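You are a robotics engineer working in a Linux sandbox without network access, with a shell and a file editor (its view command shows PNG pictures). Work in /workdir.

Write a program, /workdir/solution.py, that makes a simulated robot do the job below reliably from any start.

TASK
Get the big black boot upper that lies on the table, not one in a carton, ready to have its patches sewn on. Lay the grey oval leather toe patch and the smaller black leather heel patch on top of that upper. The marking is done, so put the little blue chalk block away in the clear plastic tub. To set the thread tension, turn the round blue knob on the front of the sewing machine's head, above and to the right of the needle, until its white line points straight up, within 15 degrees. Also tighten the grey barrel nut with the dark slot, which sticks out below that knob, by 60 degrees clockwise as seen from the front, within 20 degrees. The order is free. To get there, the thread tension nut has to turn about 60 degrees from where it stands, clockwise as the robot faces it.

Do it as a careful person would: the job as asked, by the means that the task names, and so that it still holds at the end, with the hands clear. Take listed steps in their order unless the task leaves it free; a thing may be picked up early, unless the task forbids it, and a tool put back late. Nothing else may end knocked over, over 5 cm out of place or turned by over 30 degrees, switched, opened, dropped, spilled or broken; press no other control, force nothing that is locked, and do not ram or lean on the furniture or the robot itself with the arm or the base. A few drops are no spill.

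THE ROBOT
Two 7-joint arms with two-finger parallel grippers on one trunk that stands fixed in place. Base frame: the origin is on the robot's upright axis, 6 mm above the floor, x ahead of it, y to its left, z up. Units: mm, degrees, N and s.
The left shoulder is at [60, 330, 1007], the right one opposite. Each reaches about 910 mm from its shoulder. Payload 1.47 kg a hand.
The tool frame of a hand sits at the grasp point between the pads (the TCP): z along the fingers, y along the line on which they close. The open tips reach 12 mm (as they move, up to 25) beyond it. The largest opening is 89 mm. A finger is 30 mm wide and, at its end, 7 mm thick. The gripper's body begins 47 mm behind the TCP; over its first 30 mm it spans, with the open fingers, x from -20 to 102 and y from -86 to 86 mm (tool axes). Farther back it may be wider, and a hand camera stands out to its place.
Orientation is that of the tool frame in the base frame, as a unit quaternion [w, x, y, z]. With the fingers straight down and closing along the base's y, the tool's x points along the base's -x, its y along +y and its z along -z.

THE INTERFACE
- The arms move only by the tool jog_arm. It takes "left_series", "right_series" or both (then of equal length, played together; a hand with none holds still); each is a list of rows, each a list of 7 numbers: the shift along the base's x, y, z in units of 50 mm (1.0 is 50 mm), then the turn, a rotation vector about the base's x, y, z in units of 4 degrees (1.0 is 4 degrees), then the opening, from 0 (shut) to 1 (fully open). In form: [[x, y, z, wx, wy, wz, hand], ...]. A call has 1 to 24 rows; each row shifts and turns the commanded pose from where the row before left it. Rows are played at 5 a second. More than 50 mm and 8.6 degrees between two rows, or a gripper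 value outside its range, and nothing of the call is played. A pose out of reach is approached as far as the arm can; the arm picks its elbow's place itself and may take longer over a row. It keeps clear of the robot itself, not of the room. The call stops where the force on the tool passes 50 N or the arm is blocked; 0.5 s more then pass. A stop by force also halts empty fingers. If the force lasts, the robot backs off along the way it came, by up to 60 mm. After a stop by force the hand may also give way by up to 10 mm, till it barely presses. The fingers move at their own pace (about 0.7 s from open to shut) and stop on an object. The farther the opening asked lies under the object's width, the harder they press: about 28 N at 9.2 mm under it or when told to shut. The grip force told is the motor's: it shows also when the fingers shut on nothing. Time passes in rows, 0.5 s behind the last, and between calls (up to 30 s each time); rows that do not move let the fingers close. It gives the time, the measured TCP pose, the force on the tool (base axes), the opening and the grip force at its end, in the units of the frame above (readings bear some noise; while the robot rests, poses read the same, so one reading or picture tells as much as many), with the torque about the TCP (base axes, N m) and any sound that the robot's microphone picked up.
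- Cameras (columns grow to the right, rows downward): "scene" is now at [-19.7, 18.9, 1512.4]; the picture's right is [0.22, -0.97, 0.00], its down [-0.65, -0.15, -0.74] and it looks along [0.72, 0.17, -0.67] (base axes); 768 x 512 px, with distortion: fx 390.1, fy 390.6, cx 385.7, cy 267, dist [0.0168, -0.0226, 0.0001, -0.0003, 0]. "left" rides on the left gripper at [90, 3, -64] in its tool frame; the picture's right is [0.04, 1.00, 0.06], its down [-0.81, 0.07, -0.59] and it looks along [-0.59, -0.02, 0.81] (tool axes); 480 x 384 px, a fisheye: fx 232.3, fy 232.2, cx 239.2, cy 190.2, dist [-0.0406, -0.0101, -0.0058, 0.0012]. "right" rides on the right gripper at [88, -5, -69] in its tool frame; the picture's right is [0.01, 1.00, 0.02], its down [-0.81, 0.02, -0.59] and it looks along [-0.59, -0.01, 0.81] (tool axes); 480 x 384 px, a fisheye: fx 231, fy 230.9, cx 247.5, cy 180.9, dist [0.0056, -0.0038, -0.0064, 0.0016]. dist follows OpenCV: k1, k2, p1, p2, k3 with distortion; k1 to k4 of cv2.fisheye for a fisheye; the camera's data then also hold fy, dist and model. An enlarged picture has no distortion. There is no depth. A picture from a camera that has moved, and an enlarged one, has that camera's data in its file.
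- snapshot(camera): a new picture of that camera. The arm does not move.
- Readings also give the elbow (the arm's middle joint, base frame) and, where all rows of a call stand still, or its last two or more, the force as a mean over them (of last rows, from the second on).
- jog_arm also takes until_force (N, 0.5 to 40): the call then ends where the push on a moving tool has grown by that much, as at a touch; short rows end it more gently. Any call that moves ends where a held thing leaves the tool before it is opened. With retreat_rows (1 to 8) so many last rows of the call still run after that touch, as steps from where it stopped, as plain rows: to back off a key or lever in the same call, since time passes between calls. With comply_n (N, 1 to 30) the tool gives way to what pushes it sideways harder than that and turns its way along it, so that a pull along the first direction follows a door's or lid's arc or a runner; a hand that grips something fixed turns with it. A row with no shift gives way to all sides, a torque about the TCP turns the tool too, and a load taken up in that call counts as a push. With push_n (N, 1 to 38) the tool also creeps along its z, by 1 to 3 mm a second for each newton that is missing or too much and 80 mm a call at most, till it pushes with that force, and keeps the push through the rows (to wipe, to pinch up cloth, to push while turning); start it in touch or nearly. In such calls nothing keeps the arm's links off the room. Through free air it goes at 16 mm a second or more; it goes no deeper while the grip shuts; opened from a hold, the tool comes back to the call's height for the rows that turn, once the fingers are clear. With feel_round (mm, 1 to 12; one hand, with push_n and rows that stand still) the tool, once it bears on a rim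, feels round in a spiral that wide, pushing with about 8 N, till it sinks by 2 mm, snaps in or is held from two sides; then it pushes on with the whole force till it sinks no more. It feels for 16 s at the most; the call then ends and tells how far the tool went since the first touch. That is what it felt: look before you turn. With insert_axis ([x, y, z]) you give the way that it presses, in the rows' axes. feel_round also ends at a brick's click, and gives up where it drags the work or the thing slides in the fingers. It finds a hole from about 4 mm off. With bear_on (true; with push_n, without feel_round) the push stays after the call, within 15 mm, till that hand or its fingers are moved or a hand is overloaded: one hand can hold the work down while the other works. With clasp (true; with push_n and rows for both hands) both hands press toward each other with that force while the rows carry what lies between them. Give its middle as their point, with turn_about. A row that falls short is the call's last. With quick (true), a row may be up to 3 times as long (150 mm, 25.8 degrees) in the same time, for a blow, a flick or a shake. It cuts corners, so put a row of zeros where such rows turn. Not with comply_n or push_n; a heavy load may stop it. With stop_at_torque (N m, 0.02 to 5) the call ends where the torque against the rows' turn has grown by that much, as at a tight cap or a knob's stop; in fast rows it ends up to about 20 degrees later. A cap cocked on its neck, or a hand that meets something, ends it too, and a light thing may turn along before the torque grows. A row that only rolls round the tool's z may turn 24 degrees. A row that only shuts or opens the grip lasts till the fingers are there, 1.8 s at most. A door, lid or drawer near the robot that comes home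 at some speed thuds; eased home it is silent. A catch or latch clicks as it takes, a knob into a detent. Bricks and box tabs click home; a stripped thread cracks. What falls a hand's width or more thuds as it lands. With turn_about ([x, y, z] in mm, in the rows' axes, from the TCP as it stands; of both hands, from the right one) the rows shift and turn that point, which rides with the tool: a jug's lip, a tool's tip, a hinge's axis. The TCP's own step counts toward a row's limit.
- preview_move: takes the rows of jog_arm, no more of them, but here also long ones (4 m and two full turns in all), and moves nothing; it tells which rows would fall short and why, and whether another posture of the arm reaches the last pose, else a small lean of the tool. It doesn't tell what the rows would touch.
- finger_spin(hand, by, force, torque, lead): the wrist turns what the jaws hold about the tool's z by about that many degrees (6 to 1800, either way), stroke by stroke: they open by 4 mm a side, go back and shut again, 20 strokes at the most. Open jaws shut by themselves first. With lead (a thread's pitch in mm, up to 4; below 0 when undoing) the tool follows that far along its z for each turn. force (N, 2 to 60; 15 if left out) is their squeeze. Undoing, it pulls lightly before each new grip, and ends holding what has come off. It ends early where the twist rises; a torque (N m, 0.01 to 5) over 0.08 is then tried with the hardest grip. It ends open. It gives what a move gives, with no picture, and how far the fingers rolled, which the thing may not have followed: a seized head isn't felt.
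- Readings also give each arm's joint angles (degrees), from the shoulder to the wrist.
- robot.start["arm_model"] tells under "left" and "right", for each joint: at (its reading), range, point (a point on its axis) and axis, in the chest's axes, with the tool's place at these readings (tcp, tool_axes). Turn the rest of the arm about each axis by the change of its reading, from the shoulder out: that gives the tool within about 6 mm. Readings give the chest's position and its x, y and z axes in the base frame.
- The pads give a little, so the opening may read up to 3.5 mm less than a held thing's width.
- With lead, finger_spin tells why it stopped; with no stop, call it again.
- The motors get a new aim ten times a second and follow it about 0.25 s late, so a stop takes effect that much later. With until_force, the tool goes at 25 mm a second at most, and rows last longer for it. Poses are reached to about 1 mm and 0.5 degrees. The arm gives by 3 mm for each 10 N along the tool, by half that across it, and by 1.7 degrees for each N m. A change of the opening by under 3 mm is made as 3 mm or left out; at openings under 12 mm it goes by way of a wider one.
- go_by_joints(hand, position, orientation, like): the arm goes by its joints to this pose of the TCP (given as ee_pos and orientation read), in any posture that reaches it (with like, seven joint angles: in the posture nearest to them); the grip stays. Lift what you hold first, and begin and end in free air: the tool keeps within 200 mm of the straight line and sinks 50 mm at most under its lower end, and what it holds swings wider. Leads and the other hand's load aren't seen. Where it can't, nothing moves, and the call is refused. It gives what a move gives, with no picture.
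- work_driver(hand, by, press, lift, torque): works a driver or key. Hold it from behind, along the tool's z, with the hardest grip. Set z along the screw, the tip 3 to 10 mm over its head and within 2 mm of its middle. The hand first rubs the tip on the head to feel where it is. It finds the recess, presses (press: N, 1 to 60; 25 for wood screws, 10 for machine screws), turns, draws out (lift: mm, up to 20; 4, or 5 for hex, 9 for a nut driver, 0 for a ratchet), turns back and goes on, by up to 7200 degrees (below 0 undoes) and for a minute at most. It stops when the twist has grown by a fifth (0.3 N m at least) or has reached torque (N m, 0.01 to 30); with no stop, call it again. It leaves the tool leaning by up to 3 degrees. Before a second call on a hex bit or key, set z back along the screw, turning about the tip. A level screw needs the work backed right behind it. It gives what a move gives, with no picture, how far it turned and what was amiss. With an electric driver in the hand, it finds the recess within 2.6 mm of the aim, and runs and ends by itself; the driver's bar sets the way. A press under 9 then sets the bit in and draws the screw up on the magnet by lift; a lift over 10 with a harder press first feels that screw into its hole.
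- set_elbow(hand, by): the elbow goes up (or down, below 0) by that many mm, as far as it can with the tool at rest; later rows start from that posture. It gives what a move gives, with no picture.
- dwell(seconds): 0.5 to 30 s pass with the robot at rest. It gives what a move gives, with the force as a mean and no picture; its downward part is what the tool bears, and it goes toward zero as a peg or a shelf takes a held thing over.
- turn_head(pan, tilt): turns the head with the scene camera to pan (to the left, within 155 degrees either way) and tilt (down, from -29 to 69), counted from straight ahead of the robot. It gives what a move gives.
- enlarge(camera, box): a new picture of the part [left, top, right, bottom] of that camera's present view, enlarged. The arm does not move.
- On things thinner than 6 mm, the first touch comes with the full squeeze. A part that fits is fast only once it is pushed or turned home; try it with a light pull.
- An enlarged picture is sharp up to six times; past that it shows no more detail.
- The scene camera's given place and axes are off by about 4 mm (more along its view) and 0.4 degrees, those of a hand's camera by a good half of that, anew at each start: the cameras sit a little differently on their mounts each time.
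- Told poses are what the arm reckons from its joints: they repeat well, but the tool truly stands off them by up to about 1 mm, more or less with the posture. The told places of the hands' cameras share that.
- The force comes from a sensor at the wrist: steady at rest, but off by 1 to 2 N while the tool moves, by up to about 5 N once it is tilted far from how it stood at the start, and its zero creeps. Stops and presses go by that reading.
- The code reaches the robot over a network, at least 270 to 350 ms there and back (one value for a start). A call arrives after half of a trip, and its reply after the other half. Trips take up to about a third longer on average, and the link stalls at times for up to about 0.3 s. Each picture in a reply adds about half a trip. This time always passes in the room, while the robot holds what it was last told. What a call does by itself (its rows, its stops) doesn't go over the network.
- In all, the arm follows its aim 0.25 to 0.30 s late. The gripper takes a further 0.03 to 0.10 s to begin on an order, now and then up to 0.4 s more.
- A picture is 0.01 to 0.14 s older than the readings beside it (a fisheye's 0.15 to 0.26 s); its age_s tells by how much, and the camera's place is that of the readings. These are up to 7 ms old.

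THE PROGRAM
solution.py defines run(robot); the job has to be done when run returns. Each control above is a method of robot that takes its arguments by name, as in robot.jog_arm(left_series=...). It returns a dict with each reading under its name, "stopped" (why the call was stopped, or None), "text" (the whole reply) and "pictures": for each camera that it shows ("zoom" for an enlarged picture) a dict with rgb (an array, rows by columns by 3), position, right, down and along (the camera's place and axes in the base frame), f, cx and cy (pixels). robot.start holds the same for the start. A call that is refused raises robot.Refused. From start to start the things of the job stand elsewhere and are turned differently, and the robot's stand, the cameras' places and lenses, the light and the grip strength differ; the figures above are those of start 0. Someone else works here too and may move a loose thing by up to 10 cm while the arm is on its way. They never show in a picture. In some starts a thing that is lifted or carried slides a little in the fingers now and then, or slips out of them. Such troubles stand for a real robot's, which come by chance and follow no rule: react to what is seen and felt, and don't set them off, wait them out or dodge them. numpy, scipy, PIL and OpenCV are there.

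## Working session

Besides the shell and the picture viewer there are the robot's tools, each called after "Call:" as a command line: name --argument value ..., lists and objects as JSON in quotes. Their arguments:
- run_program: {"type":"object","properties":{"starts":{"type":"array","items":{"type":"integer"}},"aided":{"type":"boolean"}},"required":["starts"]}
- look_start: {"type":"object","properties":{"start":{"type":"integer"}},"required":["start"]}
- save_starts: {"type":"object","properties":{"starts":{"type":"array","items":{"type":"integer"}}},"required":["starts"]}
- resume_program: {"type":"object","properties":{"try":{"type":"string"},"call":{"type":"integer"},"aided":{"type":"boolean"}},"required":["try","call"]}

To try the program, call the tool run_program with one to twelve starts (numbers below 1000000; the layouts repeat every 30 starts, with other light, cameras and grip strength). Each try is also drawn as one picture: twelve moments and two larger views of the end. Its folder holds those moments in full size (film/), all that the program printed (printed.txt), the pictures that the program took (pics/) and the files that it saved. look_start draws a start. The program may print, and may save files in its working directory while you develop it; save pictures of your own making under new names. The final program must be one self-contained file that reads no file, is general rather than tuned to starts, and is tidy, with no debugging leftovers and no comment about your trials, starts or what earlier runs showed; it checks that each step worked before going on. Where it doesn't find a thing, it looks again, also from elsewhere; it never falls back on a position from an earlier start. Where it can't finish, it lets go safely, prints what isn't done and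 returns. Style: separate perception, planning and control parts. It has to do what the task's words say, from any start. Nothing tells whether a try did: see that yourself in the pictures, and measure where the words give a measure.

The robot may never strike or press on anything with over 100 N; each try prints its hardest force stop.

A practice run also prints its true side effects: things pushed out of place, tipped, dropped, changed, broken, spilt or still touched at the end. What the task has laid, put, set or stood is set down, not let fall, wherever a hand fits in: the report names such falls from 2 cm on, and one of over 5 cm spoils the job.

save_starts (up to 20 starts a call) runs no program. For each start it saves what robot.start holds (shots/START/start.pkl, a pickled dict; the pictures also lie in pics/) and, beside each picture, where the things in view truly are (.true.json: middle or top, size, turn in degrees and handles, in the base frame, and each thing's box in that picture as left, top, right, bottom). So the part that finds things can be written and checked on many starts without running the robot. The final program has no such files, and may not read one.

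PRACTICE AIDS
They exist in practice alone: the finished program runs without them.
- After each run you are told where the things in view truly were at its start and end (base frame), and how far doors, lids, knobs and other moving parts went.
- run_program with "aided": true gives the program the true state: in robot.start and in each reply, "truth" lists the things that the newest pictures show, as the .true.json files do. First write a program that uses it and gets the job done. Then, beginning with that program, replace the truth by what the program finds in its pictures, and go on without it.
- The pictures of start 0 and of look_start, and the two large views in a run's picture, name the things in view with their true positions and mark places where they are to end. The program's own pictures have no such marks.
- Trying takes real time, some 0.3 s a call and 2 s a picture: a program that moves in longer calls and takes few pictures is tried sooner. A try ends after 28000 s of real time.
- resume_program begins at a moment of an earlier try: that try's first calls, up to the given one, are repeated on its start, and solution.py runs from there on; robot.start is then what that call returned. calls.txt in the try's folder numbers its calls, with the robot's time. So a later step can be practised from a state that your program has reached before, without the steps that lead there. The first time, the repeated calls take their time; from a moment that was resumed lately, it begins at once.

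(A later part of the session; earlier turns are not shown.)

View /tmp/m.png

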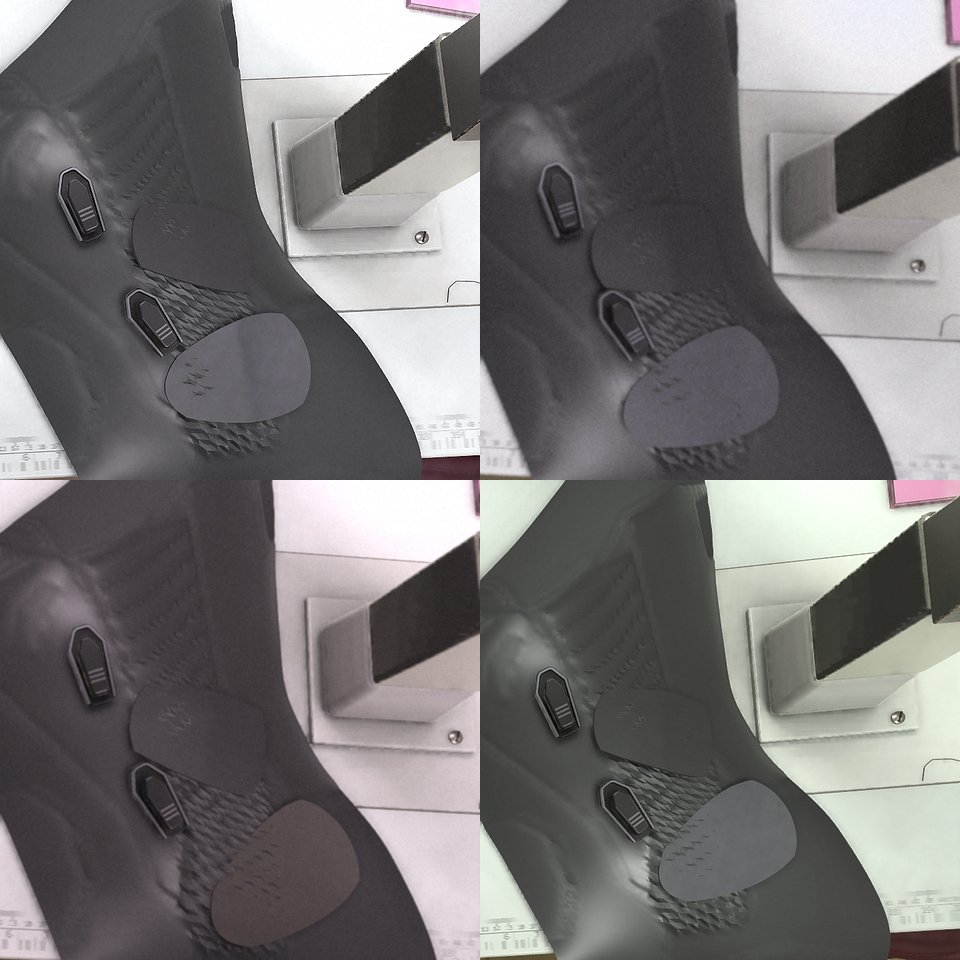

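Call:
run_program --starts '[8,9,11,12,13,14,16,17,18,19]' --aided true

```text
start 8: the program ran to its end; ended at 344 s after 179 calls; force stops 0; side effects: none; picture: runs/020_start8/film.png
truly, at the start (base frame, mm): grey toe patch middle [576.0, -306.0, 770.0], its own corners [[548.0, -352.0, 770.0], [614.0, -345.0, 770.0], [594.0, -261.0, 770.0], [549.0, -266.0, 770.0]], 100% lying open; boot upper at the machine middle [685.0, 138.0, 787.0], its own corners [[453.0, 186.0, 714.0], [456.0, -65.0, 728.0], [939.0, 84.0, 773.0], [810.0, 286.0, 769.0]], 93% lying open; black heel patch middle [572.0, -156.0, 770.0], its own corners [[544.0, -200.0, 770.0], [603.0, -199.0, 770.0], [593.0, -112.0, 770.0], [549.0, -114.0, 770.0]], 100% lying open; blue chalk holder middle [739.0, 492.0, 783.0], turned 162.0 degrees; clear tub middle [834.0, 390.0, 808.0], turned 115.0 degrees; blue pre-tension knob middle [662.0, -76.0, 1137.0], turned to -70.0 degrees (shut -90.0, open 90.0); thread tension nut middle [662.0, -29.0, 1065.0], turned to 0.0 degrees (shut -90.0, open 90.0); counter reset key middle [674.0, -297.0, 1129.0], slid to -0.0 (shut 0.0, open 2.0); back-tack key middle [675.0, -333.0, 1129.0], slid to -0.0 (shut 0.0, open 2.0); power switch middle [673.0, -372.0, 1131.0], turned to 12.0 degrees (shut -12.0, open 12.0); half-stitch key middle [686.0, -13.0, 1041.0], slid to -0.0 (shut 0.0, open 2.0); large stitch key middle [686.0, -13.0, 1021.0], slid to -0.0 (shut 0.0, open 2.0); stitch length dial middle [688.0, -328.0, 1029.0], turned to 0.0 degrees (shut -60.0, open 60.0)
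truly, at the end (base frame, mm): grey toe patch middle [571.0, 119.0, 798.0], its own corners [[556.0, 68.0, 792.0], [617.0, 92.0, 803.0], [576.0, 167.0, 803.0], [536.0, 151.0, 790.0]], 100% lying open; boot upper at the machine middle [680.0, 142.0, 784.0], its own corners [[449.0, 196.0, 711.0], [452.0, -56.0, 715.0], [932.0, 82.0, 770.0], [807.0, 288.0, 769.0]], 93% lying open; black heel patch middle [672.0, 151.0, 814.0], its own corners [[649.0, 106.0, 802.0], [707.0, 116.0, 800.0], [687.0, 196.0, 824.0], [644.0, 190.0, 821.0]], 100% lying open; blue chalk holder middle [847.0, 394.0, 787.0], turned -174.0 degrees; clear tub middle [836.0, 391.0, 808.0], turned 115.0 degrees; blue pre-tension knob middle [662.0, -76.0, 1137.0], turned to -0.5 degrees (shut -90.0, open 90.0); thread tension nut middle [662.0, -29.0, 1065.0], turned to 59.6 degrees (shut -90.0, open 90.0)
truly, parts that move: blue pre-tension knob turns from -90 (shut) to 90 (open) degrees: -70 at the start, -70 to -0.5 on the way, -0.5 at the end; thread tension nut turns from -90 (shut) to 90 (open) degrees: 0 at the start, 0 to 59.6 on the way, 59.6 at the end; counter reset key slides from 0 (shut) to 2 (open) mm: -0 at the start, -0 to -0 on the way, -0 at the end; back-tack key slides from 0 (shut) to 2 (open) mm: -0 at the start, -0 to -0 on the way, -0 at the end; power switch turns from -12 (shut) to 12 (open) degrees: 12 at the start, 12 to 12 on the way, 12 at the end; half-stitch key slides from 0 (shut) to 2 (open) mm: -0 at the start, -0 to -0 on the way, -0 at the end; large stitch key slides from 0 (shut) to 2 (open) mm: -0 at the start, -0 to -0 on the way, -0 at the end; stitch length dial turns from -60 (shut) to 60 (open) degrees: 0 at the start, 0 to 0 on the way, 0 at the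 end

start 9: the program ran to its end; ended at 348 s after 178 calls; force stops 0; side effects: none; picture: runs/020_start9/film.png
truly, at the start (base frame, mm): grey toe patch middle [580.0, -322.0, 767.0], its own corners [[552.0, -368.0, 767.0], [619.0, -360.0, 767.0], [597.0, -277.0, 767.0], [553.0, -282.0, 767.0]], 100% lying open; boot upper at the machine middle [685.0, 124.0, 784.0], its own corners [[452.0, 169.0, 712.0], [458.0, -82.0, 725.0], [939.0, 72.0, 771.0], [808.0, 273.0, 767.0]], 93% lying open; black heel patch middle [575.0, -172.0, 767.0], its own corners [[547.0, -216.0, 767.0], [606.0, -214.0, 767.0], [595.0, -128.0, 767.0], [551.0, -129.0, 767.0]], 100% lying open; blue chalk holder middle [692.0, 365.0, 780.0], turned -74.0 degrees; clear tub middle [851.0, 393.0, 804.0], turned 136.0 degrees; blue pre-tension knob middle [664.0, -90.0, 1134.0], turned to -70.0 degrees (shut -90.0, open 90.0); thread tension nut middle [663.0, -44.0, 1063.0], turned to 0.0 degrees (shut -90.0, open 90.0); counter reset key middle [677.0, -311.0, 1126.0], slid to -0.0 (shut 0.0, open 2.0); back-tack key middle [679.0, -347.0, 1126.0], slid to -0.0 (shut 0.0, open 2.0); power switch middle [678.0, -386.0, 1129.0], turned to 12.0 degrees (shut -12.0, open 12.0); half-stitch key middle [687.0, -27.0, 1038.0], slid to -0.0 (shut 0.0, open 2.0); large stitch key middle [687.0, -28.0, 1019.0], slid to -0.0 (shut 0.0, open 2.0); stitch length dial middle [692.0, -343.0, 1026.0], turned to 0.0 degrees (shut -60.0, open 60.0)
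truly, at the end (base frame, mm): grey toe patch middle [581.0, 95.0, 797.0], its own corners [[572.0, 42.0, 792.0], [630.0, 73.0, 801.0], [580.0, 143.0, 801.0], [542.0, 122.0, 790.0]], 100% lying open; boot upper at the machine middle [683.0, 125.0, 782.0], its own corners [[448.0, 174.0, 712.0], [457.0, -77.0, 717.0], [936.0, 71.0, 767.0], [807.0, 273.0, 767.0]], 93% lying open; black heel patch middle [673.0, 148.0, 814.0], its own corners [[658.0, 99.0, 802.0], [714.0, 117.0, 807.0], [680.0, 195.0, 825.0], [639.0, 182.0, 816.0]], 100% lying open; blue chalk holder middle [865.0, 393.0, 784.0], turned 4.0 degrees; clear tub middle [854.0, 393.0, 804.0], turned 136.0 degrees; blue pre-tension knob middle [664.0, -90.0, 1134.0], turned to -1.0 degrees (shut -90.0, open 90.0); thread tension nut middle [663.0, -44.0, 1063.0], turned to 59.8 degrees (shut -90.0, open 90.0)
truly, parts that move: blue pre-tension knob turns from -90 (shut) to 90 (open) degrees: -70 at the start, -70 to -1 on the way, -1 at the end; thread tension nut turns from -90 (shut) to 90 (open) degrees: 0 at the start, 0 to 59.8 on the way, 59.8 at the end; counter reset key slides from 0 (shut) to 2 (open) mm: -0 at the start, -0 to -0 on the way, -0 at the end; back-tack key slides from 0 (shut) to 2 (open) mm: -0 at the start, -0 to -0 on the way, -0 at the end; power switch turns from -12 (shut) to 12 (open) degrees: 12 at the start, 12 to 12 on the way, 12 at the end; half-stitch key slides from 0 (shut) to 2 (open) mm: -0 at the start, -0 to -0 on the way, -0 at the end; large stitch key slides from 0 (shut) to 2 (open) mm: -0 at the start, -0 to -0 on the way, -0 at the end; stitch length dial turns from -60 (shut) to 60 (open) degrees: 0 at the start, 0 to 0 on the way, 0 at the end
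RETRY turning the blue knob's line straight up go_by_joints was refused: it found no way there; nothing moved

start 11: the program ran to its end; ended at 353 s after 183 calls; force stops 0; side effects: none; picture: runs/020_start11/film.png
truly, at the start (base frame, mm): grey toe patch middle [558.0, -322.0, 755.0], its own corners [[529.0, -367.0, 755.0], [595.0, -361.0, 755.0], [577.0, -277.0, 755.0], [532.0, -281.0, 755.0]], 100% lying open; boot upper at the machine middle [679.0, 120.0, 772.0], its own corners [[448.0, 174.0, 699.0], [445.0, -77.0, 713.0], [931.0, 58.0, 758.0], [808.0, 265.0, 755.0]], 93% lying open; black heel patch middle [558.0, -172.0, 755.0], its own corners [[528.0, -215.0, 755.0], [588.0, -215.0, 755.0], [580.0, -128.0, 755.0], [536.0, -128.0, 755.0]], 100% lying open; blue chalk holder middle [701.0, 494.0, 769.0], turned -47.0 degrees; clear tub middle [843.0, 437.0, 794.0], turned 107.0 degrees; blue pre-tension knob middle [650.0, -94.0, 1122.0], turned to -70.0 degrees (shut -90.0, open 90.0); thread tension nut middle [651.0, -47.0, 1050.0], turned to 0.0 degrees (shut -90.0, open 90.0); counter reset key middle [656.0, -315.0, 1114.0], slid to -0.0 (shut 0.0, open 2.0)
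truly, at the end (base frame, mm): grey toe patch middle [578.0, 80.0, 783.0], its own corners [[568.0, 27.0, 778.0], [627.0, 58.0, 784.0], [579.0, 128.0, 788.0], [539.0, 108.0, 779.0]], 100% lying open; boot upper at the machine middle [672.0, 125.0, 769.0], its own corners [[444.0, 187.0, 694.0], [439.0, -64.0, 697.0], [922.0, 57.0, 755.0], [804.0, 267.0, 755.0]], 92% lying open; black heel patch middle [659.0, 134.0, 798.0], its own corners [[623.0, 98.0, 789.0], [681.0, 89.0, 784.0], [688.0, 172.0, 807.0], [645.0, 179.0, 806.0]], 100% lying open; blue chalk holder middle [860.0, 444.0, 773.0], turned 15.0 degrees; clear tub middle [844.0, 437.0, 794.0], turned 107.0 degrees; blue pre-tension knob middle [650.0, -94.0, 1122.0], turned to -0.3 degrees (shut -90.0, open 90.0); thread tension nut middle [651.0, -47.0, 1050.0], turned to 59.5 degrees (shut -90.0, open 90.0)
truly, parts that move: blue pre-tension knob turns from -90 (shut) to 90 (open) degrees: -70 at the start, -70 to -0.3 on the way, -0.3 at the end; thread tension nut turns from -90 (shut) to 90 (open) degrees: 0 at the start, 0 to 59.5 on the way, 59.5 at the end; counter reset key slides from 0 (shut) to 2 (open) mm: -0 at the start, -0 to -0 on the way, -0 at the end; handwheel turns from 0 (shut) to 360 (open) degrees: 0 at the start, 0 to 0 on the way, 0 at the end; power switch turns from -12 (shut) to 12 (open) degrees: 12 at the start, 12 to 12 on the way, 12 at the end; thread take-up slides from 0 (shut) to 45 (open) mm: -0 at the start, -0 to -0 on the way, -0 at the end; half-stitch key slides from 0 (shut) to 2 (open) mm: -0 at the start, -0 to -0 on the way, -0 at the end; large stitch key slides from 0 (shut) to 2 (open) mm: -0 at the start, -0 to -0 on the way, -0 at the end
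RETRY tightening the tension nut go_by_joints was refused: it found no way there; nothing moved

start 12: the program ran to its end; ended at 371 s after 191 calls; force stops 0; side effects: none; picture: runs/020_start12/film.png
truly, at the start (base frame, mm): grey toe patch middle [532.0, -378.0, 766.0], its own corners [[498.0, -420.0, 766.0], [565.0, -421.0, 766.0], [555.0, -336.0, 766.0], [511.0, -335.0, 766.0]], 100% lying open; boot upper at the machine middle [700.0, 48.0, 783.0], its own corners [[476.0, 126.0, 710.0], [445.0, -123.0, 724.0], [944.0, -41.0, 769.0], [843.0, 178.0, 765.0]], 93% lying open; black heel patch middle [548.0, -229.0, 766.0], its own corners [[514.0, -269.0, 766.0], [573.0, -275.0, 766.0], [575.0, -188.0, 766.0], [531.0, -184.0, 766.0]], 100% lying open; blue chalk holder middle [792.0, 265.0, 779.0], turned 154.0 degrees; clear tub middle [691.0, 377.0, 803.0], turned -126.0 degrees; blue pre-tension knob middle [648.0, -161.0, 1133.0], turned to -70.0 degrees (shut -90.0, open 90.0); thread tension nut middle [654.0, -115.0, 1061.0], turned to 0.0 degrees (shut -90.0, open 90.0); counter reset key middle [630.0, -382.0, 1125.0], slid to -0.0 (shut 0.0, open 2.0)
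truly, at the end (base frame, mm): grey toe patch middle [595.0, 38.0, 796.0], its own corners [[579.0, -14.0, 791.0], [641.0, 10.0, 800.0], [601.0, 85.0, 800.0], [560.0, 70.0, 790.0]], 100% lying open; boot upper at the machine middle [698.0, 50.0, 781.0], its own corners [[473.0, 132.0, 710.0], [445.0, -118.0, 715.0], [940.0, -41.0, 766.0], [842.0, 178.0, 765.0]], 92% lying open; black heel patch middle [688.0, 65.0, 811.0], its own corners [[649.0, 32.0, 801.0], [706.0, 18.0, 798.0], [719.0, 101.0, 820.0], [677.0, 112.0, 817.0]], 100% lying open; blue chalk holder middle [688.0, 381.0, 783.0], turned -174.0 degrees; clear tub middle [691.0, 377.0, 803.0], turned -126.0 degrees; blue pre-tension knob middle [648.0, -161.0, 1133.0], turned to -0.6 degrees (shut -90.0, open 90.0); thread tension nut middle [654.0, -115.0, 1061.0], turned to 59.9 degrees (shut -90.0, open 90.0); brown pull tab middle [505.0, -818.0, 766.0], its own corners [[444.0, -798.0, 766.0], [441.0, -824.0, 766.0], [566.0, -838.0, 766.0], [569.0, -811.0, 766.0]], 100% lying open
truly, parts that move: blue pre-tension knob turns from -90 (shut) to 90 (open) degrees: -70 at the start, -70 to -0.6 on the way, -0.6 at the end; thread tension nut turns from -90 (shut) to 90 (open) degrees: 0 at the start, 0 to 59.9 on the way, 59.9 at the end; counter reset key slides from 0 (shut) to 2 (open) mm: -0 at the start, -0 to -0 on the way, -0 at the end; handwheel turns from 0 (shut) to 360 (open) degrees: 0 at the start, 0 to 0 on the way, 0 at the end; power switch turns from -12 (shut) to 12 (open) degrees: 12 at the start, 12 to 12 on the way, 12 at the end; back-tack key slides from 0 (shut) to 2 (open) mm: -0 at the start, -0 to -0 on the way, -0 at the end; half-stitch key slides from 0 (shut) to 2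 (open) mm: -0 at the start, -0 to -0 on the way, -0 at the end; large stitch key slides from 0 (shut) to 2 (open) mm: -0 at the start, -0 to -0 on the way, -0 at the end

start 13: the program ran to its end; ended at 333 s after 177 calls; force stops 0; side effects: none; picture: runs/020_start13/film.png
truly, at the start (base frame, mm): grey toe patch middle [545.0, -218.0, 757.0], its own corners [[518.0, -265.0, 757.0], [584.0, -255.0, 757.0], [561.0, -172.0, 757.0], [516.0, -179.0, 757.0]], 100% lying open; boot upper at the machine middle [638.0, 231.0, 774.0], its own corners [[404.0, 270.0, 701.0], [416.0, 19.0, 715.0], [893.0, 185.0, 760.0], [757.0, 383.0, 757.0]], 93% lying open; black heel patch middle [535.0, -68.0, 757.0], its own corners [[508.0, -113.0, 757.0], [568.0, -109.0, 757.0], [554.0, -23.0, 757.0], [511.0, -26.0, 757.0]], 100% lying open; blue chalk holder middle [673.0, 445.0, 770.0], turned -55.0 degrees; clear tub middle [789.0, 527.0, 794.0], turned 153.0 degrees; blue pre-tension knob middle [622.0, 16.0, 1124.0], turned to -70.0 degrees (shut -90.0, open 90.0); thread tension nut middle [620.0, 62.0, 1052.0], turned to 0.0 degrees (shut -90.0, open 90.0); counter reset key middle [642.0, -204.0, 1116.0], slid to -0.0 (shut 0.0, open 2.0); back-tack key middle [644.0, -240.0, 1116.0], slid to -0.0 (shut 0.0, open 2.0); power switch middle [644.0, -279.0, 1118.0], turned to 12.0 degrees (shut -12.0, open 12.0); large stitch key middle [644.0, 79.0, 1009.0], slid to -0.0 (shut 0.0, open 2.0); stitch length dial middle [657.0, -235.0, 1016.0], turned to 0.0 degrees (shut -60.0, open 60.0)
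truly, at the end (base frame, mm): grey toe patch middle [541.0, 199.0, 788.0], its own corners [[535.0, 145.0, 782.0], [591.0, 179.0, 791.0], [538.0, 247.0, 793.0], [501.0, 224.0, 783.0]], 100% lying open; boot upper at the machine middle [636.0, 231.0, 772.0], its own corners [[400.0, 274.0, 702.0], [416.0, 23.0, 707.0], [891.0, 184.0, 757.0], [757.0, 383.0, 757.0]], 93% lying open; black heel patch middle [626.0, 258.0, 806.0], its own corners [[619.0, 208.0, 793.0], [672.0, 234.0, 797.0], [626.0, 305.0, 815.0], [587.0, 286.0, 810.0]], 100% lying open; blue chalk holder middle [809.0, 531.0, 774.0], turned 14.0 degrees; clear tub middle [792.0, 528.0, 794.0], turned 153.0 degrees; blue pre-tension knob middle [622.0, 16.0, 1124.0], turned to -0.9 degrees (shut -90.0, open 90.0); thread tension nut middle [620.0, 62.0, 1052.0], turned to 59.4 degrees (shut -90.0, open 90.0)
truly, parts that move: blue pre-tension knob turns from -90 (shut) to 90 (open) degrees: -70 at the start, -70 to -0.8 on the way, -0.9 at the end; thread tension nut turns from -90 (shut) to 90 (open) degrees: 0 at the start, -0.2 to 59.4 on the way, 59.4 at the end; counter reset key slides from 0 (shut) to 2 (open) mm: -0 at the start, -0 to -0 on the way, -0 at the end; back-tack key slides from 0 (shut) to 2 (open) mm: -0 at the start, -0 to -0 on the way, -0 at the end; power switch turns from -12 (shut) to 12 (open) degrees: 12 at the start, 12 to 12 on the way, 12 at the end; large stitch key slides from 0 (shut) to 2 (open) mm: -0 at the start, -0 to -0 on the way, -0 at the end; stitch length dial turns from -60 (shut) to 60 (open) degrees: 0 at the start, 0 to 0 on the way, 0 at the end; handwheel turns from 0 (shut) to 360 (open) degrees: 0 at the start, 0 to 0 on the way, 0 at the end

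start 14: the program ran to its end; ended at 387 s after 202 calls; force stops 0; side effects: none; picture: runs/020_start14/film.png
truly, at the start (base frame, mm): grey toe patch middle [519.0, -251.0, 760.0], its own corners [[493.0, -299.0, 760.0], [559.0, -288.0, 760.0], [533.0, -206.0, 760.0], [489.0, -213.0, 760.0]], 100% lying open; boot upper at the machine middle [602.0, 199.0, 777.0], its own corners [[367.0, 233.0, 704.0], [385.0, -18.0, 718.0], [858.0, 158.0, 763.0], [718.0, 354.0, 759.0]], 93% lying open; black heel patch middle [506.0, -102.0, 760.0], its own corners [[480.0, -148.0, 760.0], [539.0, -143.0, 760.0], [524.0, -57.0, 760.0], [480.0, -61.0, 760.0]], 100% lying open; blue chalk holder middle [553.0, 409.0, 773.0], turned -93.0 degrees; clear tub middle [789.0, 515.0, 797.0], turned 12.0 degrees; blue pre-tension knob middle [591.0, -16.0, 1127.0], turned to -70.0 degrees (shut -90.0, open 90.0); thread tension nut middle [588.0, 30.0, 1055.0], turned to 0.0 degrees (shut -90.0, open 90.0); counter reset key middle [615.0, -236.0, 1119.0], slid to -0.0 (shut 0.0, open 2.0); half-stitch key middle [611.0, 48.0, 1031.0], slid to -0.0 (shut 0.0, open 2.0); large stitch key middle [612.0, 48.0, 1011.0], slid to -0.0 (shut 0.0, open 2.0); back-tack key middle [618.0, -272.0, 1119.0], slid to -0.0 (shut 0.0, open 2.0); power switch middle [619.0, -311.0, 1121.0], turned to 12.0 degrees (shut -12.0, open 12.0); presser bar middle [639.0, 105.0, 985.0], slid to -0.0 (shut 0.0, open 12.0); roller foot middle [633.0, 110.0, 955.0], turned to -0.0 degrees (shut 0.0, open 360.0); stitch length dial middle [631.0, -267.0, 1019.0], turned to 0.0 degrees (shut -60.0, open 60.0)
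truly, at the end (base frame, mm): grey toe patch middle [469.0, 171.0, 782.0], its own corners [[453.0, 119.0, 778.0], [514.0, 143.0, 792.0], [475.0, 218.0, 785.0], [435.0, 203.0, 769.0]], 100% lying open; boot upper at the machine middle [599.0, 201.0, 774.0], its own corners [[362.0, 239.0, 704.0], [383.0, -11.0, 708.0], [854.0, 158.0, 760.0], [716.0, 355.0, 759.0]], 92% lying open; black heel patch middle [586.0, 215.0, 805.0], its own corners [[553.0, 175.0, 795.0], [613.0, 172.0, 792.0], [610.0, 256.0, 813.0], [567.0, 259.0, 812.0]], 100% lying open; blue chalk holder middle [804.0, 522.0, 777.0], turned 15.0 degrees; clear tub middle [789.0, 516.0, 797.0], turned 13.0 degrees; blue pre-tension knob middle [591.0, -16.0, 1127.0], turned to -0.7 degrees (shut -90.0, open 90.0); thread tension nut middle [588.0, 30.0, 1055.0], turned to 59.6 degrees (shut -90.0, open 90.0)
truly, parts that move: blue pre-tension knob turns from -90 (shut) to 90 (open) degrees: -70 at the start, -70 to -0.7 on the way, -0.7 at the end; thread tension nut turns from -90 (shut) to 90 (open) degrees: 0 at the start, 0 to 59.6 on the way, 59.6 at the end; counter reset key slides from 0 (shut) to 2 (open) mm: -0 at the start, -0 to -0 on the way, -0 at the end; half-stitch key slides from 0 (shut) to 2 (open) mm: -0 at the start, -0 to -0 on the way, -0 at the end; large stitch key slides from 0 (shut) to 2 (open) mm: -0 at the start, -0 to -0 on the way, -0 at the end; back-tack key slides from 0 (shut) to 2 (open) mm: -0 at the start, -0 to -0 on the way, -0 at the end; power switch turns from -12 (shut) to 12 (open) degrees: 12 at the start, 12 to 12 on the way, 12 at the end; presser bar slides from 0 (shut) to 12 (open) mm: -0 at the start, -0 to -0 on the way, -0 at the end
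RETRY putting the chalk into the tub the chalk is no longer where it was
RETRY laying both patches on the upper a patch lies beside the upper

start 16: the program ran to its end; ended at 342 s after 183 calls; force stops 0; side effects: none; picture: runs/020_start16/film.png
truly, at the start (base frame, mm): grey toe patch middle [576.0, -297.0, 752.0], its own corners [[546.0, -342.0, 752.0], [612.0, -337.0, 752.0], [595.0, -253.0, 752.0], [550.0, -256.0, 752.0]], 100% lying open; boot upper at the machine middle [703.0, 143.0, 769.0], its own corners [[473.0, 200.0, 697.0], [466.0, -51.0, 710.0], [954.0, 78.0, 756.0], [834.0, 286.0, 752.0]], 93% lying open; black heel patch middle [578.0, -147.0, 752.0], its own corners [[548.0, -190.0, 752.0], [607.0, -191.0, 752.0], [600.0, -104.0, 752.0], [557.0, -103.0, 752.0]], 100% lying open; blue chalk holder middle [729.0, 422.0, 766.0], turned -128.0 degrees; clear tub middle [816.0, 477.0, 790.0], turned 173.0 degrees; blue pre-tension knob middle [671.0, -70.0, 1119.0], turned to -70.0 degrees (shut -90.0, open 90.0); thread tension nut middle [673.0, -24.0, 1048.0], turned to 0.0 degrees (shut -90.0, open 90.0); counter reset key middle [674.0, -291.0, 1111.0], slid to -0.0 (shut 0.0, open 2.0); back-tack key middle [673.0, -327.0, 1111.0], slid to -0.0 (shut 0.0, open 2.0); power switch middle [670.0, -366.0, 1114.0], turned to 12.0 degrees (shut -12.0, open 12.0); large stitch key middle [698.0, -9.0, 1004.0], slid to -0.0 (shut 0.0, open 2.0); stitch length dial middle [687.0, -323.0, 1011.0], turned to 0.0 degrees (shut -60.0, open 60.0)
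truly, at the end (base frame, mm): grey toe patch middle [599.0, 116.0, 781.0], its own corners [[588.0, 64.0, 776.0], [647.0, 92.0, 783.0], [601.0, 164.0, 786.0], [561.0, 145.0, 777.0]], 100% lying open; boot upper at the machine middle [696.0, 148.0, 766.0], its own corners [[469.0, 213.0, 691.0], [461.0, -38.0, 695.0], [945.0, 78.0, 752.0], [829.0, 289.0, 752.0]], 92% lying open; black heel patch middle [693.0, 147.0, 792.0], its own corners [[670.0, 102.0, 779.0], [728.0, 111.0, 776.0], [709.0, 191.0, 805.0], [666.0, 185.0, 804.0]], 100% lying open; blue chalk holder middle [830.0, 481.0, 770.0], turned -168.0 degrees; clear tub middle [816.0, 477.0, 790.0], turned 173.0 degrees; blue pre-tension knob middle [671.0, -70.0, 1119.0], turned to -1.1 degrees (shut -90.0, open 90.0); thread tension nut middle [673.0, -24.0, 1048.0], turned to 59.7 degrees (shut -90.0, open 90.0)
truly, parts that move: blue pre-tension knob turns from -90 (shut) to 90 (open) degrees: -70 at the start, -70 to -1.1 on the way, -1.1 at the end; thread tension nut turns from -90 (shut) to 90 (open) degrees: 0 at the start, 0 to 59.7 on the way, 59.7 at the end; counter reset key slides from 0 (shut) to 2 (open) mm: -0 at the start, -0 to -0 on the way, -0 at the end; back-tack key slides from 0 (shut) to 2 (open) mm: -0 at the start, -0 to -0 on the way, -0 at the end; power switch turns from -12 (shut) to 12 (open) degrees: 12 at the start, 12 to 12 on the way, 12 at the end; large stitch key slides from 0 (shut) to 2 (open) mm: -0 at the start, -0 to -0 on the way, -0 at the end; stitch length dial turns from -60 (shut) to 60 (open) degrees: 0 at the start, 0 to 0 on the way, 0 at the end; handwheel turns from 0 (shut) to 360 (open) degrees: 0 at the start, 0 to 0 on the way, 0 at the end

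start 17: the program ran to its end; ended at 369 s after 207 calls; force stops 0; side effects: none; picture: runs/020_start17/film.png
truly, at the start (base frame, mm): grey toe patch middle [610.0, -230.0, 755.0], its own corners [[586.0, -278.0, 755.0], [651.0, -265.0, 755.0], [624.0, -184.0, 755.0], [580.0, -192.0, 755.0]], 100% lying open; boot upper at the machine middle [683.0, 222.0, 772.0], its own corners [[447.0, 251.0, 700.0], [471.0, 1.0, 713.0], [940.0, 188.0, 759.0], [795.0, 380.0, 755.0]], 93% lying open; black heel patch middle [594.0, -81.0, 755.0], its own corners [[569.0, -127.0, 755.0], [628.0, -120.0, 755.0], [611.0, -35.0, 755.0], [568.0, -40.0, 755.0]], 100% lying open; blue chalk holder middle [718.0, 529.0, 769.0], turned 26.0 degrees; clear tub middle [610.0, 507.0, 793.0], turned 34.0 degrees; blue pre-tension knob middle [677.0, 7.0, 1122.0], turned to -70.0 degrees (shut -90.0, open 90.0); thread tension nut middle [673.0, 53.0, 1051.0], turned to 0.0 degrees (shut -90.0, open 90.0); counter reset key middle [706.0, -212.0, 1114.0], slid to -0.0 (shut 0.0, open 2.0)
truly, at the end (base frame, mm): grey toe patch middle [610.0, -230.0, 755.0], its own corners [[586.0, -278.0, 755.0], [651.0, -265.0, 755.0], [624.0, -184.0, 755.0], [580.0, -192.0, 755.0]], 100% lying open; boot upper at the machine middle [682.0, 223.0, 771.0], its own corners [[445.0, 254.0, 701.0], [471.0, 3.0, 709.0], [939.0, 188.0, 757.0], [795.0, 380.0, 755.0]], 93% lying open; black heel patch middle [675.0, 236.0, 801.0], its own corners [[643.0, 195.0, 792.0], [702.0, 193.0, 786.0], [699.0, 277.0, 810.0], [655.0, 279.0, 811.0]], 100% lying open; blue chalk holder middle [610.0, 513.0, 772.0], turned 14.0 degrees; clear tub middle [610.0, 507.0, 793.0], turned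 34.0 degrees; blue pre-tension knob middle [677.0, 7.0, 1122.0], turned to 0.5 degrees (shut -90.0, open 90.0); thread tension nut middle [673.0, 53.0, 1051.0], turned to 59.7 degrees (shut -90.0, open 90.0)
truly, parts that move: blue pre-tension knob turns from -90 (shut) to 90 (open) degrees: -70 at the start, -70 to 0.5 on the way, 0.5 at the end; thread tension nut turns from -90 (shut) to 90 (open) degrees: 0 at the start, 0 to 59.7 on the way, 59.7 at the end; counter reset key slides from 0 (shut) to 2 (open) mm: -0 at the start, -0 to -0 on the way, -0 at the end; green winder key slides from 0 (shut) to 2 (open) mm: -0 at the start, -0 to -0 on the way, -0 at the end; winder spindle turns from 0 (shut) to 360 (open) degrees: 0 at the start, 0 to 0 on the way, 0 at the end; power switch turns from -12 (shut) to 12 (open) degrees: 12 at the start, 12 to 12 on the way, 12 at the end; handwheel turns from 0 (shut) to 360 (open) degrees: 0 at the start, 0 to 0 on the way, 0 at the end; speed dial turns from -60 (shut) to 60 (open) degrees: 0 at the start, 0 to 0 on the way, 0 at the end
RETRY laying both patches on the upper no arm can bring it to the upper safely
RETRY laying both patches on the upper no arm can bring it to the upper safely
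RETRY laying both patches on the upper no arm can bring it to the upper safely
RETRY laying both patches on the upper no arm can bring it to the upper safely
RETRY laying both patches on the upper no arm can bring it to the upper safely
RETRY laying both patches on the upper no arm can bring it to the upper safely
RETRY laying both patches on the upper no arm can bring it to the upper safely
RETRY laying both patches on the upper no arm can bring it to the upper safely
Not done: laying both patches on the upper (no arm can bring it to the upper safely).

start 18: the program ran to its end; ended at 347 s after 193 calls; force stops 0; side effects: none; picture: runs/020_start18/film.png
truly, at the start (base frame, mm): grey toe patch middle [504.0, -293.0, 771.0], its own corners [[476.0, -339.0, 771.0], [542.0, -332.0, 771.0], [522.0, -248.0, 771.0], [477.0, -253.0, 771.0]], 100% lying open; boot upper at the machine middle [615.0, 151.0, 788.0], its own corners [[382.0, 200.0, 715.0], [385.0, -51.0, 729.0], [868.0, 95.0, 774.0], [740.0, 299.0, 770.0]], 93% lying open; black heel patch middle [500.0, -143.0, 771.0], its own corners [[472.0, -187.0, 771.0], [531.0, -186.0, 771.0], [521.0, -99.0, 771.0], [478.0, -100.0, 771.0]], 100% lying open; blue chalk holder middle [556.0, 409.0, 784.0], turned 8.0 degrees; clear tub middle [818.0, 393.0, 809.0], turned -87.0 degrees; blue pre-tension knob middle [590.0, -63.0, 1138.0], turned to -70.0 degrees (shut -90.0, open 90.0); thread tension nut middle [591.0, -16.0, 1066.0], turned to 0.0 degrees (shut -90.0, open 90.0); counter reset key middle [601.0, -284.0, 1130.0], slid to -0.0 (shut 0.0, open 2.0); back-tack key middle [602.0, -320.0, 1130.0], slid to -0.0 (shut 0.0, open 2.0); power switch middle [601.0, -359.0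, 1132.0], turned to 12.0 degrees (shut -12.0, open 12.0); half-stitch key middle [615.0, 0.0, 1042.0], slid to -0.0 (shut 0.0, open 2.0); stitch length dial middle [616.0, -315.0, 1030.0], turned to 0.0 degrees (shut -60.0, open 60.0); large stitch key middle [615.0, 0.0, 1022.0], slid to -0.0 (shut 0.0, open 2.0); presser bar middle [646.0, 55.0, 996.0], slid to -0.0 (shut 0.0, open 12.0); roller foot middle [641.0, 60.0, 966.0], turned to -0.0 degrees (shut 0.0, open 360.0); handwheel middle [677.0, -418.0, 1145.0], turned to 0.0 degrees (shut 0.0, open 360.0)
truly, at the end (base frame, mm): grey toe patch middle [512.0, 118.0, 800.0], its own corners [[513.0, 64.0, 796.0], [564.0, 106.0, 805.0], [502.0, 165.0, 803.0], [468.0, 138.0, 793.0]], 100% lying open; boot upper at the machine middle [613.0, 152.0, 786.0], its own corners [[379.0, 204.0, 716.0], [385.0, -48.0, 721.0], [865.0, 95.0, 771.0], [739.0, 299.0, 770.0]], 92% lying open; black heel patch middle [601.0, 162.0, 816.0], its own corners [[566.0, 125.0, 806.0], [624.0, 118.0, 801.0], [628.0, 201.0, 824.0], [585.0, 207.0, 824.0]], 100% lying open; blue chalk holder middle [835.0, 395.0, 788.0], turned 13.0 degrees; clear tub middle [820.0, 394.0, 809.0], turned -86.0 degrees; blue pre-tension knob middle [590.0, -63.0, 1138.0], turned to -1.1 degrees (shut -90.0, open 90.0); thread tension nut middle [591.0, -16.0, 1066.0], turned to 59.7 degrees (shut -90.0, open 90.0)
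truly, parts that move: blue pre-tension knob turns from -90 (shut) to 90 (open) degrees: -70 at the start, -70 to -1.1 on the way, -1.1 at the end; thread tension nut turns from -90 (shut) to 90 (open) degrees: 0 at the start, 0 to 59.7 on the way, 59.7 at the end; counter reset key slides from 0 (shut) to 2 (open) mm: -0 at the start, -0 to -0 on the way, -0 at the end; back-tack key slides from 0 (shut) to 2 (open) mm: -0 at the start, -0 to -0 on the way, -0 at the end; power switch turns from -12 (shut) to 12 (open) degrees: 12 at the start, 12 to 12 on the way, 12 at the end; half-stitch key slides from 0 (shut) to 2 (open) mm: -0 at the start, -0 to -0 on the way, -0 at the end; stitch length dial turns from -60 (shut) to 60 (open) degrees: 0 at the start, 0 to 0 on the way, 0 at the end; large stitch key slides from 0 (shut) to 2 (open) mm: -0 at the start, -0 to -0 on the way, -0 at the end
RETRY putting the chalk into the tub the chalk is no longer where it was

start 19: the program ran to its end; ended at 333 s after 176 calls; force stops 0; side effects: none; picture: runs/020_start19/film.png
truly, at the start (base frame, mm): grey toe patch middle [516.0, -283.0, 754.0], its own corners [[486.0, -329.0, 754.0], [553.0, -323.0, 754.0], [534.0, -239.0, 754.0], [489.0, -243.0, 754.0]], 100% lying open; boot upper at the machine middle [635.0, 159.0, 771.0], its own corners [[403.0, 212.0, 699.0], [401.0, -40.0, 713.0], [887.0, 98.0, 758.0], [763.0, 304.0, 754.0]], 93% lying open; black heel patch middle [515.0, -133.0, 754.0], its own corners [[485.0, -177.0, 754.0], [545.0, -176.0, 754.0], [536.0, -90.0, 754.0], [493.0, -90.0, 754.0]], 100% lying open; blue chalk holder middle [836.0, 371.0, 768.0], turned -34.0 degrees; clear tub middle [793.0, 532.0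, 791.0], turned 68.0 degrees; blue pre-tension knob middle [606.0, -55.0, 1121.0], turned to -70.0 degrees (shut -90.0, open 90.0); thread tension nut middle [607.0, -8.0, 1050.0], turned to 0.0 degrees (shut -90.0, open 90.0); counter reset key middle [613.0, -276.0, 1113.0], slid to -0.0 (shut 0.0, open 2.0); back-tack key middle [613.0, -312.0, 1113.0], slid to -0.0 (shut 0.0, open 2.0); half-stitch key middle [632.0, 8.0, 1026.0], slid to -0.0 (shut 0.0, open 2.0); power switch middle [611.0, -351.0, 1116.0], turned to 12.0 degrees (shut -12.0, open 12.0); large stitch key middle [632.0, 7.0, 1006.0], slid to -0.0 (shut 0.0, open 2.0); stitch length dial middle [627.0, -308.0, 1013.0], turned to 0.0 degrees (shut -60.0, open 60.0); presser bar middle [664.0, 62.0, 980.0], slid to -0.0 (shut 0.0, open 12.0); roller foot middle [659.0, 67.0, 950.0], turned to -0.0 degrees (shut 0.0, open 360.0); handwheel middle [686.0, -411.0, 1128.0], turned to 0.0 degrees (shut 0.0, open 360.0)
truly, at the end (base frame, mm): grey toe patch middle [507.0, 142.0, 779.0], its own corners [[489.0, 91.0, 775.0], [551.0, 112.0, 788.0], [515.0, 189.0, 783.0], [474.0, 175.0, 769.0]], 100% lying open; boot upper at the machine middle [633.0, 160.0, 770.0], its own corners [[400.0, 216.0, 700.0], [401.0, -35.0, 705.0], [884.0, 98.0, 755.0], [762.0, 304.0, 754.0]], 93% lying open; black heel patch middle [620.0, 170.0, 799.0], its own corners [[582.0, 134.0, 790.0], [641.0, 124.0, 785.0], [650.0, 207.0, 809.0], [607.0, 216.0, 808.0]], 100% lying open; blue chalk holder middle [811.0, 537.0, 771.0], turned 15.0 degrees; clear tub middle [797.0, 535.0, 791.0], turned 69.0 degrees; blue pre-tension knob middle [606.0, -55.0, 1121.0], turned to -1.0 degrees (shut -90.0, open 90.0); thread tension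 nut middle [607.0, -8.0, 1050.0], turned to 59.6 degrees (shut -90.0, open 90.0)
truly, parts that move: blue pre-tension knob turns from -90 (shut) to 90 (open) degrees: -70 at the start, -70 to -1 on the way, -1 at the end; thread tension nut turns from -90 (shut) to 90 (open) degrees: 0 at the start, 0 to 59.6 on the way, 59.6 at the end; counter reset key slides from 0 (shut) to 2 (open) mm: -0 at the start, -0 to -0 on the way, -0 at the end; back-tack key slides from 0 (shut) to 2 (open) mm: -0 at the start, -0 to -0 on the way, -0 at the end; half-stitch key slides from 0 (shut) to 2 (open) mm: -0 at the start, -0 to -0 on the way, -0 at the end; power switch turns from -12 (shut) to 12 (open) degrees: 12 at the start, 12 to 12 on the way, 12 at the end; large stitch key slides from 0 (shut) to 2 (open) mm: -0 at the start, -0 to -0 on the way, -0 at the end; stitch length dial turns from -60 (shut) to 60 (open) degrees: 0 at the start, 0 to 0 on the way, 0 at the end
```

```bash
cd /workdir && grep -n -B6 -A6 "RETRY" runs/020_start9/log.txt | cut -c1-260; echo ------; grep -n -B6 -A6 "RETRY" runs/020_start11/log.txt | cut -c1-260
```

```text
19-     TRUE clear tub [184.2 478.   44.3] {'yaw': 136.0, 'tilt': 0} 
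20-     TRUE blue pre-tension knob [-22.7   3.2 374.3] {'now': -70.0} 
21-     TRUE thread tension nut [-21.8  49.2 303.3] {'now': 0.0} 
22-11 t=24 go_ r [ -84.5 -157.1  695.9] F [-0.2, 0.4, 0.1] w 88.8 q [ 11 -13  -6  89  27  35 -40]  
23-  ! measure TROUBLE go_by_joints was refused: it found no way there; nothing moved
24-  ! attempt TROUBLE go_by_joints was refused: it found no way there; nothing moved
25:PRINT RETRY turning the blue knob's line straight up go_by_joints was refused: it found no way there; nothing moved
26-  > plan_turning Plan(left q[  53.   16.    0.  104. -109.   61.   80.] Pose([-96.9  -0.  368. ] z[ 1.  0. -0.] x[ 0.   -0.71  0.71]) .. Pose([-96.9  -0.  368. ] z[ 1.  0. -0.] x[ 0.   -1.    0.09])) (0.7s) 
27-  > route [[-96.7  30.    0.   65.    0.  110.  -60. ]] (0.0s) 
28-13 t=28 go_ r [-201.  -618.   440.8] F [-0.1, 0.1, 0.0] w 88.8 q [-41   8  -4  77  14  72 -50]  
29-14 t=30 go_ r [-716.8 -708.3  266.6] F [-0.4, 0.1, 0.0] w 88.8 q [-95  30  -2  66   1 110 -61]  
30-  > route [[-101.9   22.6    4.6   58.2  -48.   123.6   -5.9], [ 51.8  17.3   7.6 120.7 -68.7  87.2  31.7], [  53.1   16.2    0.   103.6 -108.8   60.5   79.8]] (0.0s) 
31-15 t=32 go_ l [-839.1  869.3  448.8] F [0.5, -0.4, -0.6] w 88.8 q [-99  22   0  58 -46 123  -7]  
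------
64-41 t=81 go_ r [-670.7 -736.3  272.5] F [0.3, -1.1, -0.1] w 43.6 q [-99  30   1  65   0 110 -60]  
65-  > route [[ -3.   11.4   3.2  62.4  25.8  41.8 -38.1], [ 57.3  14.7  -9.2 103.5  26.8 -72.7 -30.8], [ 59.1  36.7   0.  105.8  64.5 -71.7 -33.4]] (0.0s) 
66-42 t=83 go_ l [-140.4  869.9  419.1] F [0.1, 0.2, -0.3] w 88.7 q [-50  21   1  63  13  76 -49]  
67-43 t=85 go_ l [ 68.3 379.2 673.1] F [0.1, -0.7, 0.1] w 88.7 q [ -4  11   4  62  25  42 -37]  
68-  ! measure TROUBLE go_by_joints was refused: it found no way there; nothing moved
69-  ! attempt TROUBLE go_by_joints was refused: it found no way there; nothing moved
70:PRINT RETRY tightening the tension nut go_by_joints was refused: it found no way there; nothing moved
71-  > plan_turning Plan(left q[ 79.  39. -25. 107.  72. -61. -27.] Pose([-102.9   46.5  296.5] z[ 1.  0. -0.] x[0. 0. 1.]) .. Pose([-102.9   46.5  296.5] z[ 1.  0. -0.] x[ 0.   -0.64  0.77])) (1.0s) 
72-  > route [[ 55.8  12.  -27.6  68.   21.7 -50.8 -35.5], [ 61.8  17.6 -11.1  88.6  13.7 -12.7 -47.3], [ 73.8  13.6 -17.6 113.5  74.6 -36.5 -35.9], [ 79.4  39.1 -25.  107.3  71.7 -60.9 -27.2]] (0.0s) 
73-45 t=89 go_ l [-170.4  215.7  918.9] F [-0.8, 0.2, -0.2] w 88.7 q [ 52  11 -23  68  21 -51 -37]  
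74-46 t=91 go_ l [-127.3 -143.7  558. ] F [-0.8, -0.7, -0.6] w 88.7 q [ 62  18 -12  89  12 -13 -45]  
75-47 t=93 go_ l [-111.2   34.2  354.1] F [0.1, 0.1, 0.7] w 88.7 q [ 70  13 -13 114  74 -37 -36]  
76-48 t=98 go_ l [-103.    47.   296.6] F [-0.4, 0.1, -0.3] w 88.7 q [-60 -84  82 128 -28  -9 108]  
```

```bash
cd /workdir && grep -n -e "find_bench" -e "find_upper" -e find_loose -e "plan_trans" -e "find_tub" -e find_covered runs/020_start17/log.txt | cut -c1-260 | head -30; echo -----; grep -n -e "find_upper" -e find_loose -e "plan_trans" -e "find_tub" -e find_covered -e share_in -e RETRY -e find_height runs/020_start14/log.txt | cut -c1-220
```

```text
10:  > find_bench Pose([702.7   7.7 749.7] z[0. 0. 1.] x[1.  0.1 0. ]) (0.0s) 
12:  > find_bench Pose([710.7   6.4 745.3] z[0. 0. 1.] x[1.   0.07 0.  ]) (0.0s) 
110:  > find_tub Tub([-40.9 508.4] 0.987) (0.9s) {'tub': 0.99}
113:  > find_tub Tub([-41.7 507.5] 0.993) (0.6s) {'tub': 0.99}
121:  > find_tub None (0.8s) {'tub': 0.67}
139:  > find_tub Tub([-41.  507.8] 0.974) (0.6s) {'tub': 0.96}
159:  > find_tub Tub([-40.9 508.3] 0.987) (0.9s) {'tub': 0.99}
162:  > find_tub Tub([-41.8 507.4] 0.992) (0.6s) {'tub': 0.99}
171:  > find_upper Sheet([ 28.7 231.7] h18 a92272) (0.2s) 
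175:  > find_loose_leather [] (0.4s) 
182:  > find_loose_leather [Sheet([ -92.2 -228.5] h-83 a6313), Sheet([-98.1 -78.7] h-88 a5265)] (0.4s) 
185:  > plan_transfer Plan(left q[  12.   56.   50.   60.  -40.   79. -120.] Pose([-98.1 -78.7 135. ] z[ 0.  0. -1.] x[-1.   -0.03  0.  ]) .. Pose([ -8.5 236.2  63.4] z[ 0.34 -0.01 -0.94] x[-0.94  0.03 -0.34])) (2.9s) 
191:  > find_loose_leather [Sheet([ -92.6 -234.5] h-82 a6154), Sheet([-98.7 -86.3] h-88 a5009)] (0.4s) 
233:  > find_upper Sheet([ 28.7 232.6] h18 a92162) (0.2s) 
236:  > find_covered [Sheet([ -0.8 238.7] h69 a4812)] (0.1s) 
238:  > find_loose_leather [] (0.4s) 
245:  > find_loose_leather [Sheet([ -91.6 -228.5] h-82 a6288), Sheet([11.  74.7] h90 a956)] (0.3s) 
248:  ! plan_transfer TROUBLE no arm can reach it safely
249:  ! plan_transfer TROUBLE no arm can reach it safely
250:  ! plan_transfer TROUBLE no arm can reach it safely
251:  ! plan_transfer TROUBLE no arm can reach it safely
262:  > find_upper Sheet([ 28.9 232.7] h18 a92616) (0.2s) 
265:  > find_covered [] (0.1s) 
267:  > find_loose_leather [] (0.4s) 
274:  > find_loose_leather [Sheet([ -91.6 -228.5] h-82 a6312), Sheet([10.1 70.1] h88 a944)] (0.4s) 
277:  ! plan_transfer TROUBLE no arm can reach it safely
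278:  ! plan_transfer TROUBLE no arm can reach it safely
279:  ! plan_transfer TROUBLE no arm can reach it safely
280:  ! plan_transfer TROUBLE no arm can reach it safely
291:  > find_upper Sheet([ 28.5 233.3] h18 a92178) (0.2s) 
-----
107:  > find_tub Tub([229.  517.1] 0.961) (0.9s) {'tub': 0.96}
110:  > find_tub Tub([227.9 516.3] 0.971) (0.5s) {'tub': 0.99}
118:  > find_tub None (0.9s) {'tub': 0.63}
129:PRINT RETRY putting the chalk into the tub the chalk is no longer where it was
140:  > find_tub Tub([229.2 516.7] 0.964) (0.9s) {'tub': 0.97}
143:  > find_tub Tub([227.8 515.8] 0.972) (0.5s) {'tub': 0.99}
151:  > find_tub Tub([231.4 515.8] 0.956) (0.9s) {'tub': 1.0}
168:  > find_tub Tub([232.8 515.8] 0.969) (0.6s) {'tub': 0.95}
189:  > find_tub Tub([229.4 517.1] 0.959) (0.9s) {'tub': 0.97}
192:  > find_tub Tub([228.3 516.4] 0.972) (0.5s) {'tub': 0.98}
201:  > find_upper Sheet([ 30.9 228.3] h15 a95456) (0.2s) 
205:  > find_loose_leather [] (0.4s) 
212:  > find_loose_leather [Sheet([-101.8 -227. ] h-85 a6250), Sheet([-102.5  -76.7] h90 a5280), Sheet([11.  70.4] h89 a1013)] (0.4s) 
215:  > plan_transfer Plan(right q[   3.   11.   25.  117.   -6.   53. -153.] Pose([-102.5  -76.7  135. ] z[ 0.  0. -1.] x[-1.  0.  0.]) .. Pose([ -6.1 235.   63.4] z[ 0.34 -0.03 -0.94] x[-0.94  0.08 -0.34])) (3.2s) 
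228:  > find_loose_leather [Sheet([-102.8 -231.8] h-84 a6321), Sheet([-103.5  -82. ] h-90 a5140)] (0.4s) 
235:  > share_in_place 1.00 (0.1s) 
244:  > share_in_place 0.06 (0.1s) 
251:  > find_height 50.00 (0.1s) {'height': np.float32(0.6585239)}
274:  > find_upper Sheet([ 30.9 229. ] h15 a95350) (0.2s) 
277:  > find_covered [Sheet([  2.  226.9] h66 a4142)] (0.1s) 
279:  > find_loose_leather [] (0.4s) 
286:  > find_loose_leather [Sheet([-102.  -226.9] h-85 a6253), Sheet([10.5 72.8] h87 a973)] (0.4s) 
289:  > plan_transfer Plan(right q[ -39.    7.   50.  125.   -6.   51. -163.] Pose([-102.  -226.9  135. ] z[ 0.  0. -1.] x[-0.99  0.12  0.  ]) .. Pose([-91.2 189.   64.5] z[ 0.17  0.04 -0.98] x[-0.95 -0.25 -0.17])) (2.7s
300:  > find_loose_leather [Sheet([-103.6 -232.9] h-85 a6479)] (0.4s) 
307:  > share_in_place 1.00 (0.1s) 
316:  > share_in_place 0.12 (0.1s) 
324:  > find_height 25.00 (0.1s) {'height': np.float32(0.5716909)}
351:  > find_upper Sheet([ 30.4 231.3] h14 a95116) (0.2s) 
354:  > find_covered [Sheet([-113.5  199.1] h-78 a5590)] (0.1s) 
356:  > find_loose_leather [] (0.4s) 
363:  > find_loose_leather [Sheet([10.6 71.8] h87 a956)] (0.4s) 
367:PRINT RETRY laying both patches on the upper a patch lies beside the upper
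373:  > find_upper Sheet([ 30.  231.6] h14 a94990) (0.2s) 
376:  > find_covered [] (0.1s) 
378:  > find_loose_leather [] (0.4s) 
385:  > find_loose_leather [] (0.4s) 
```

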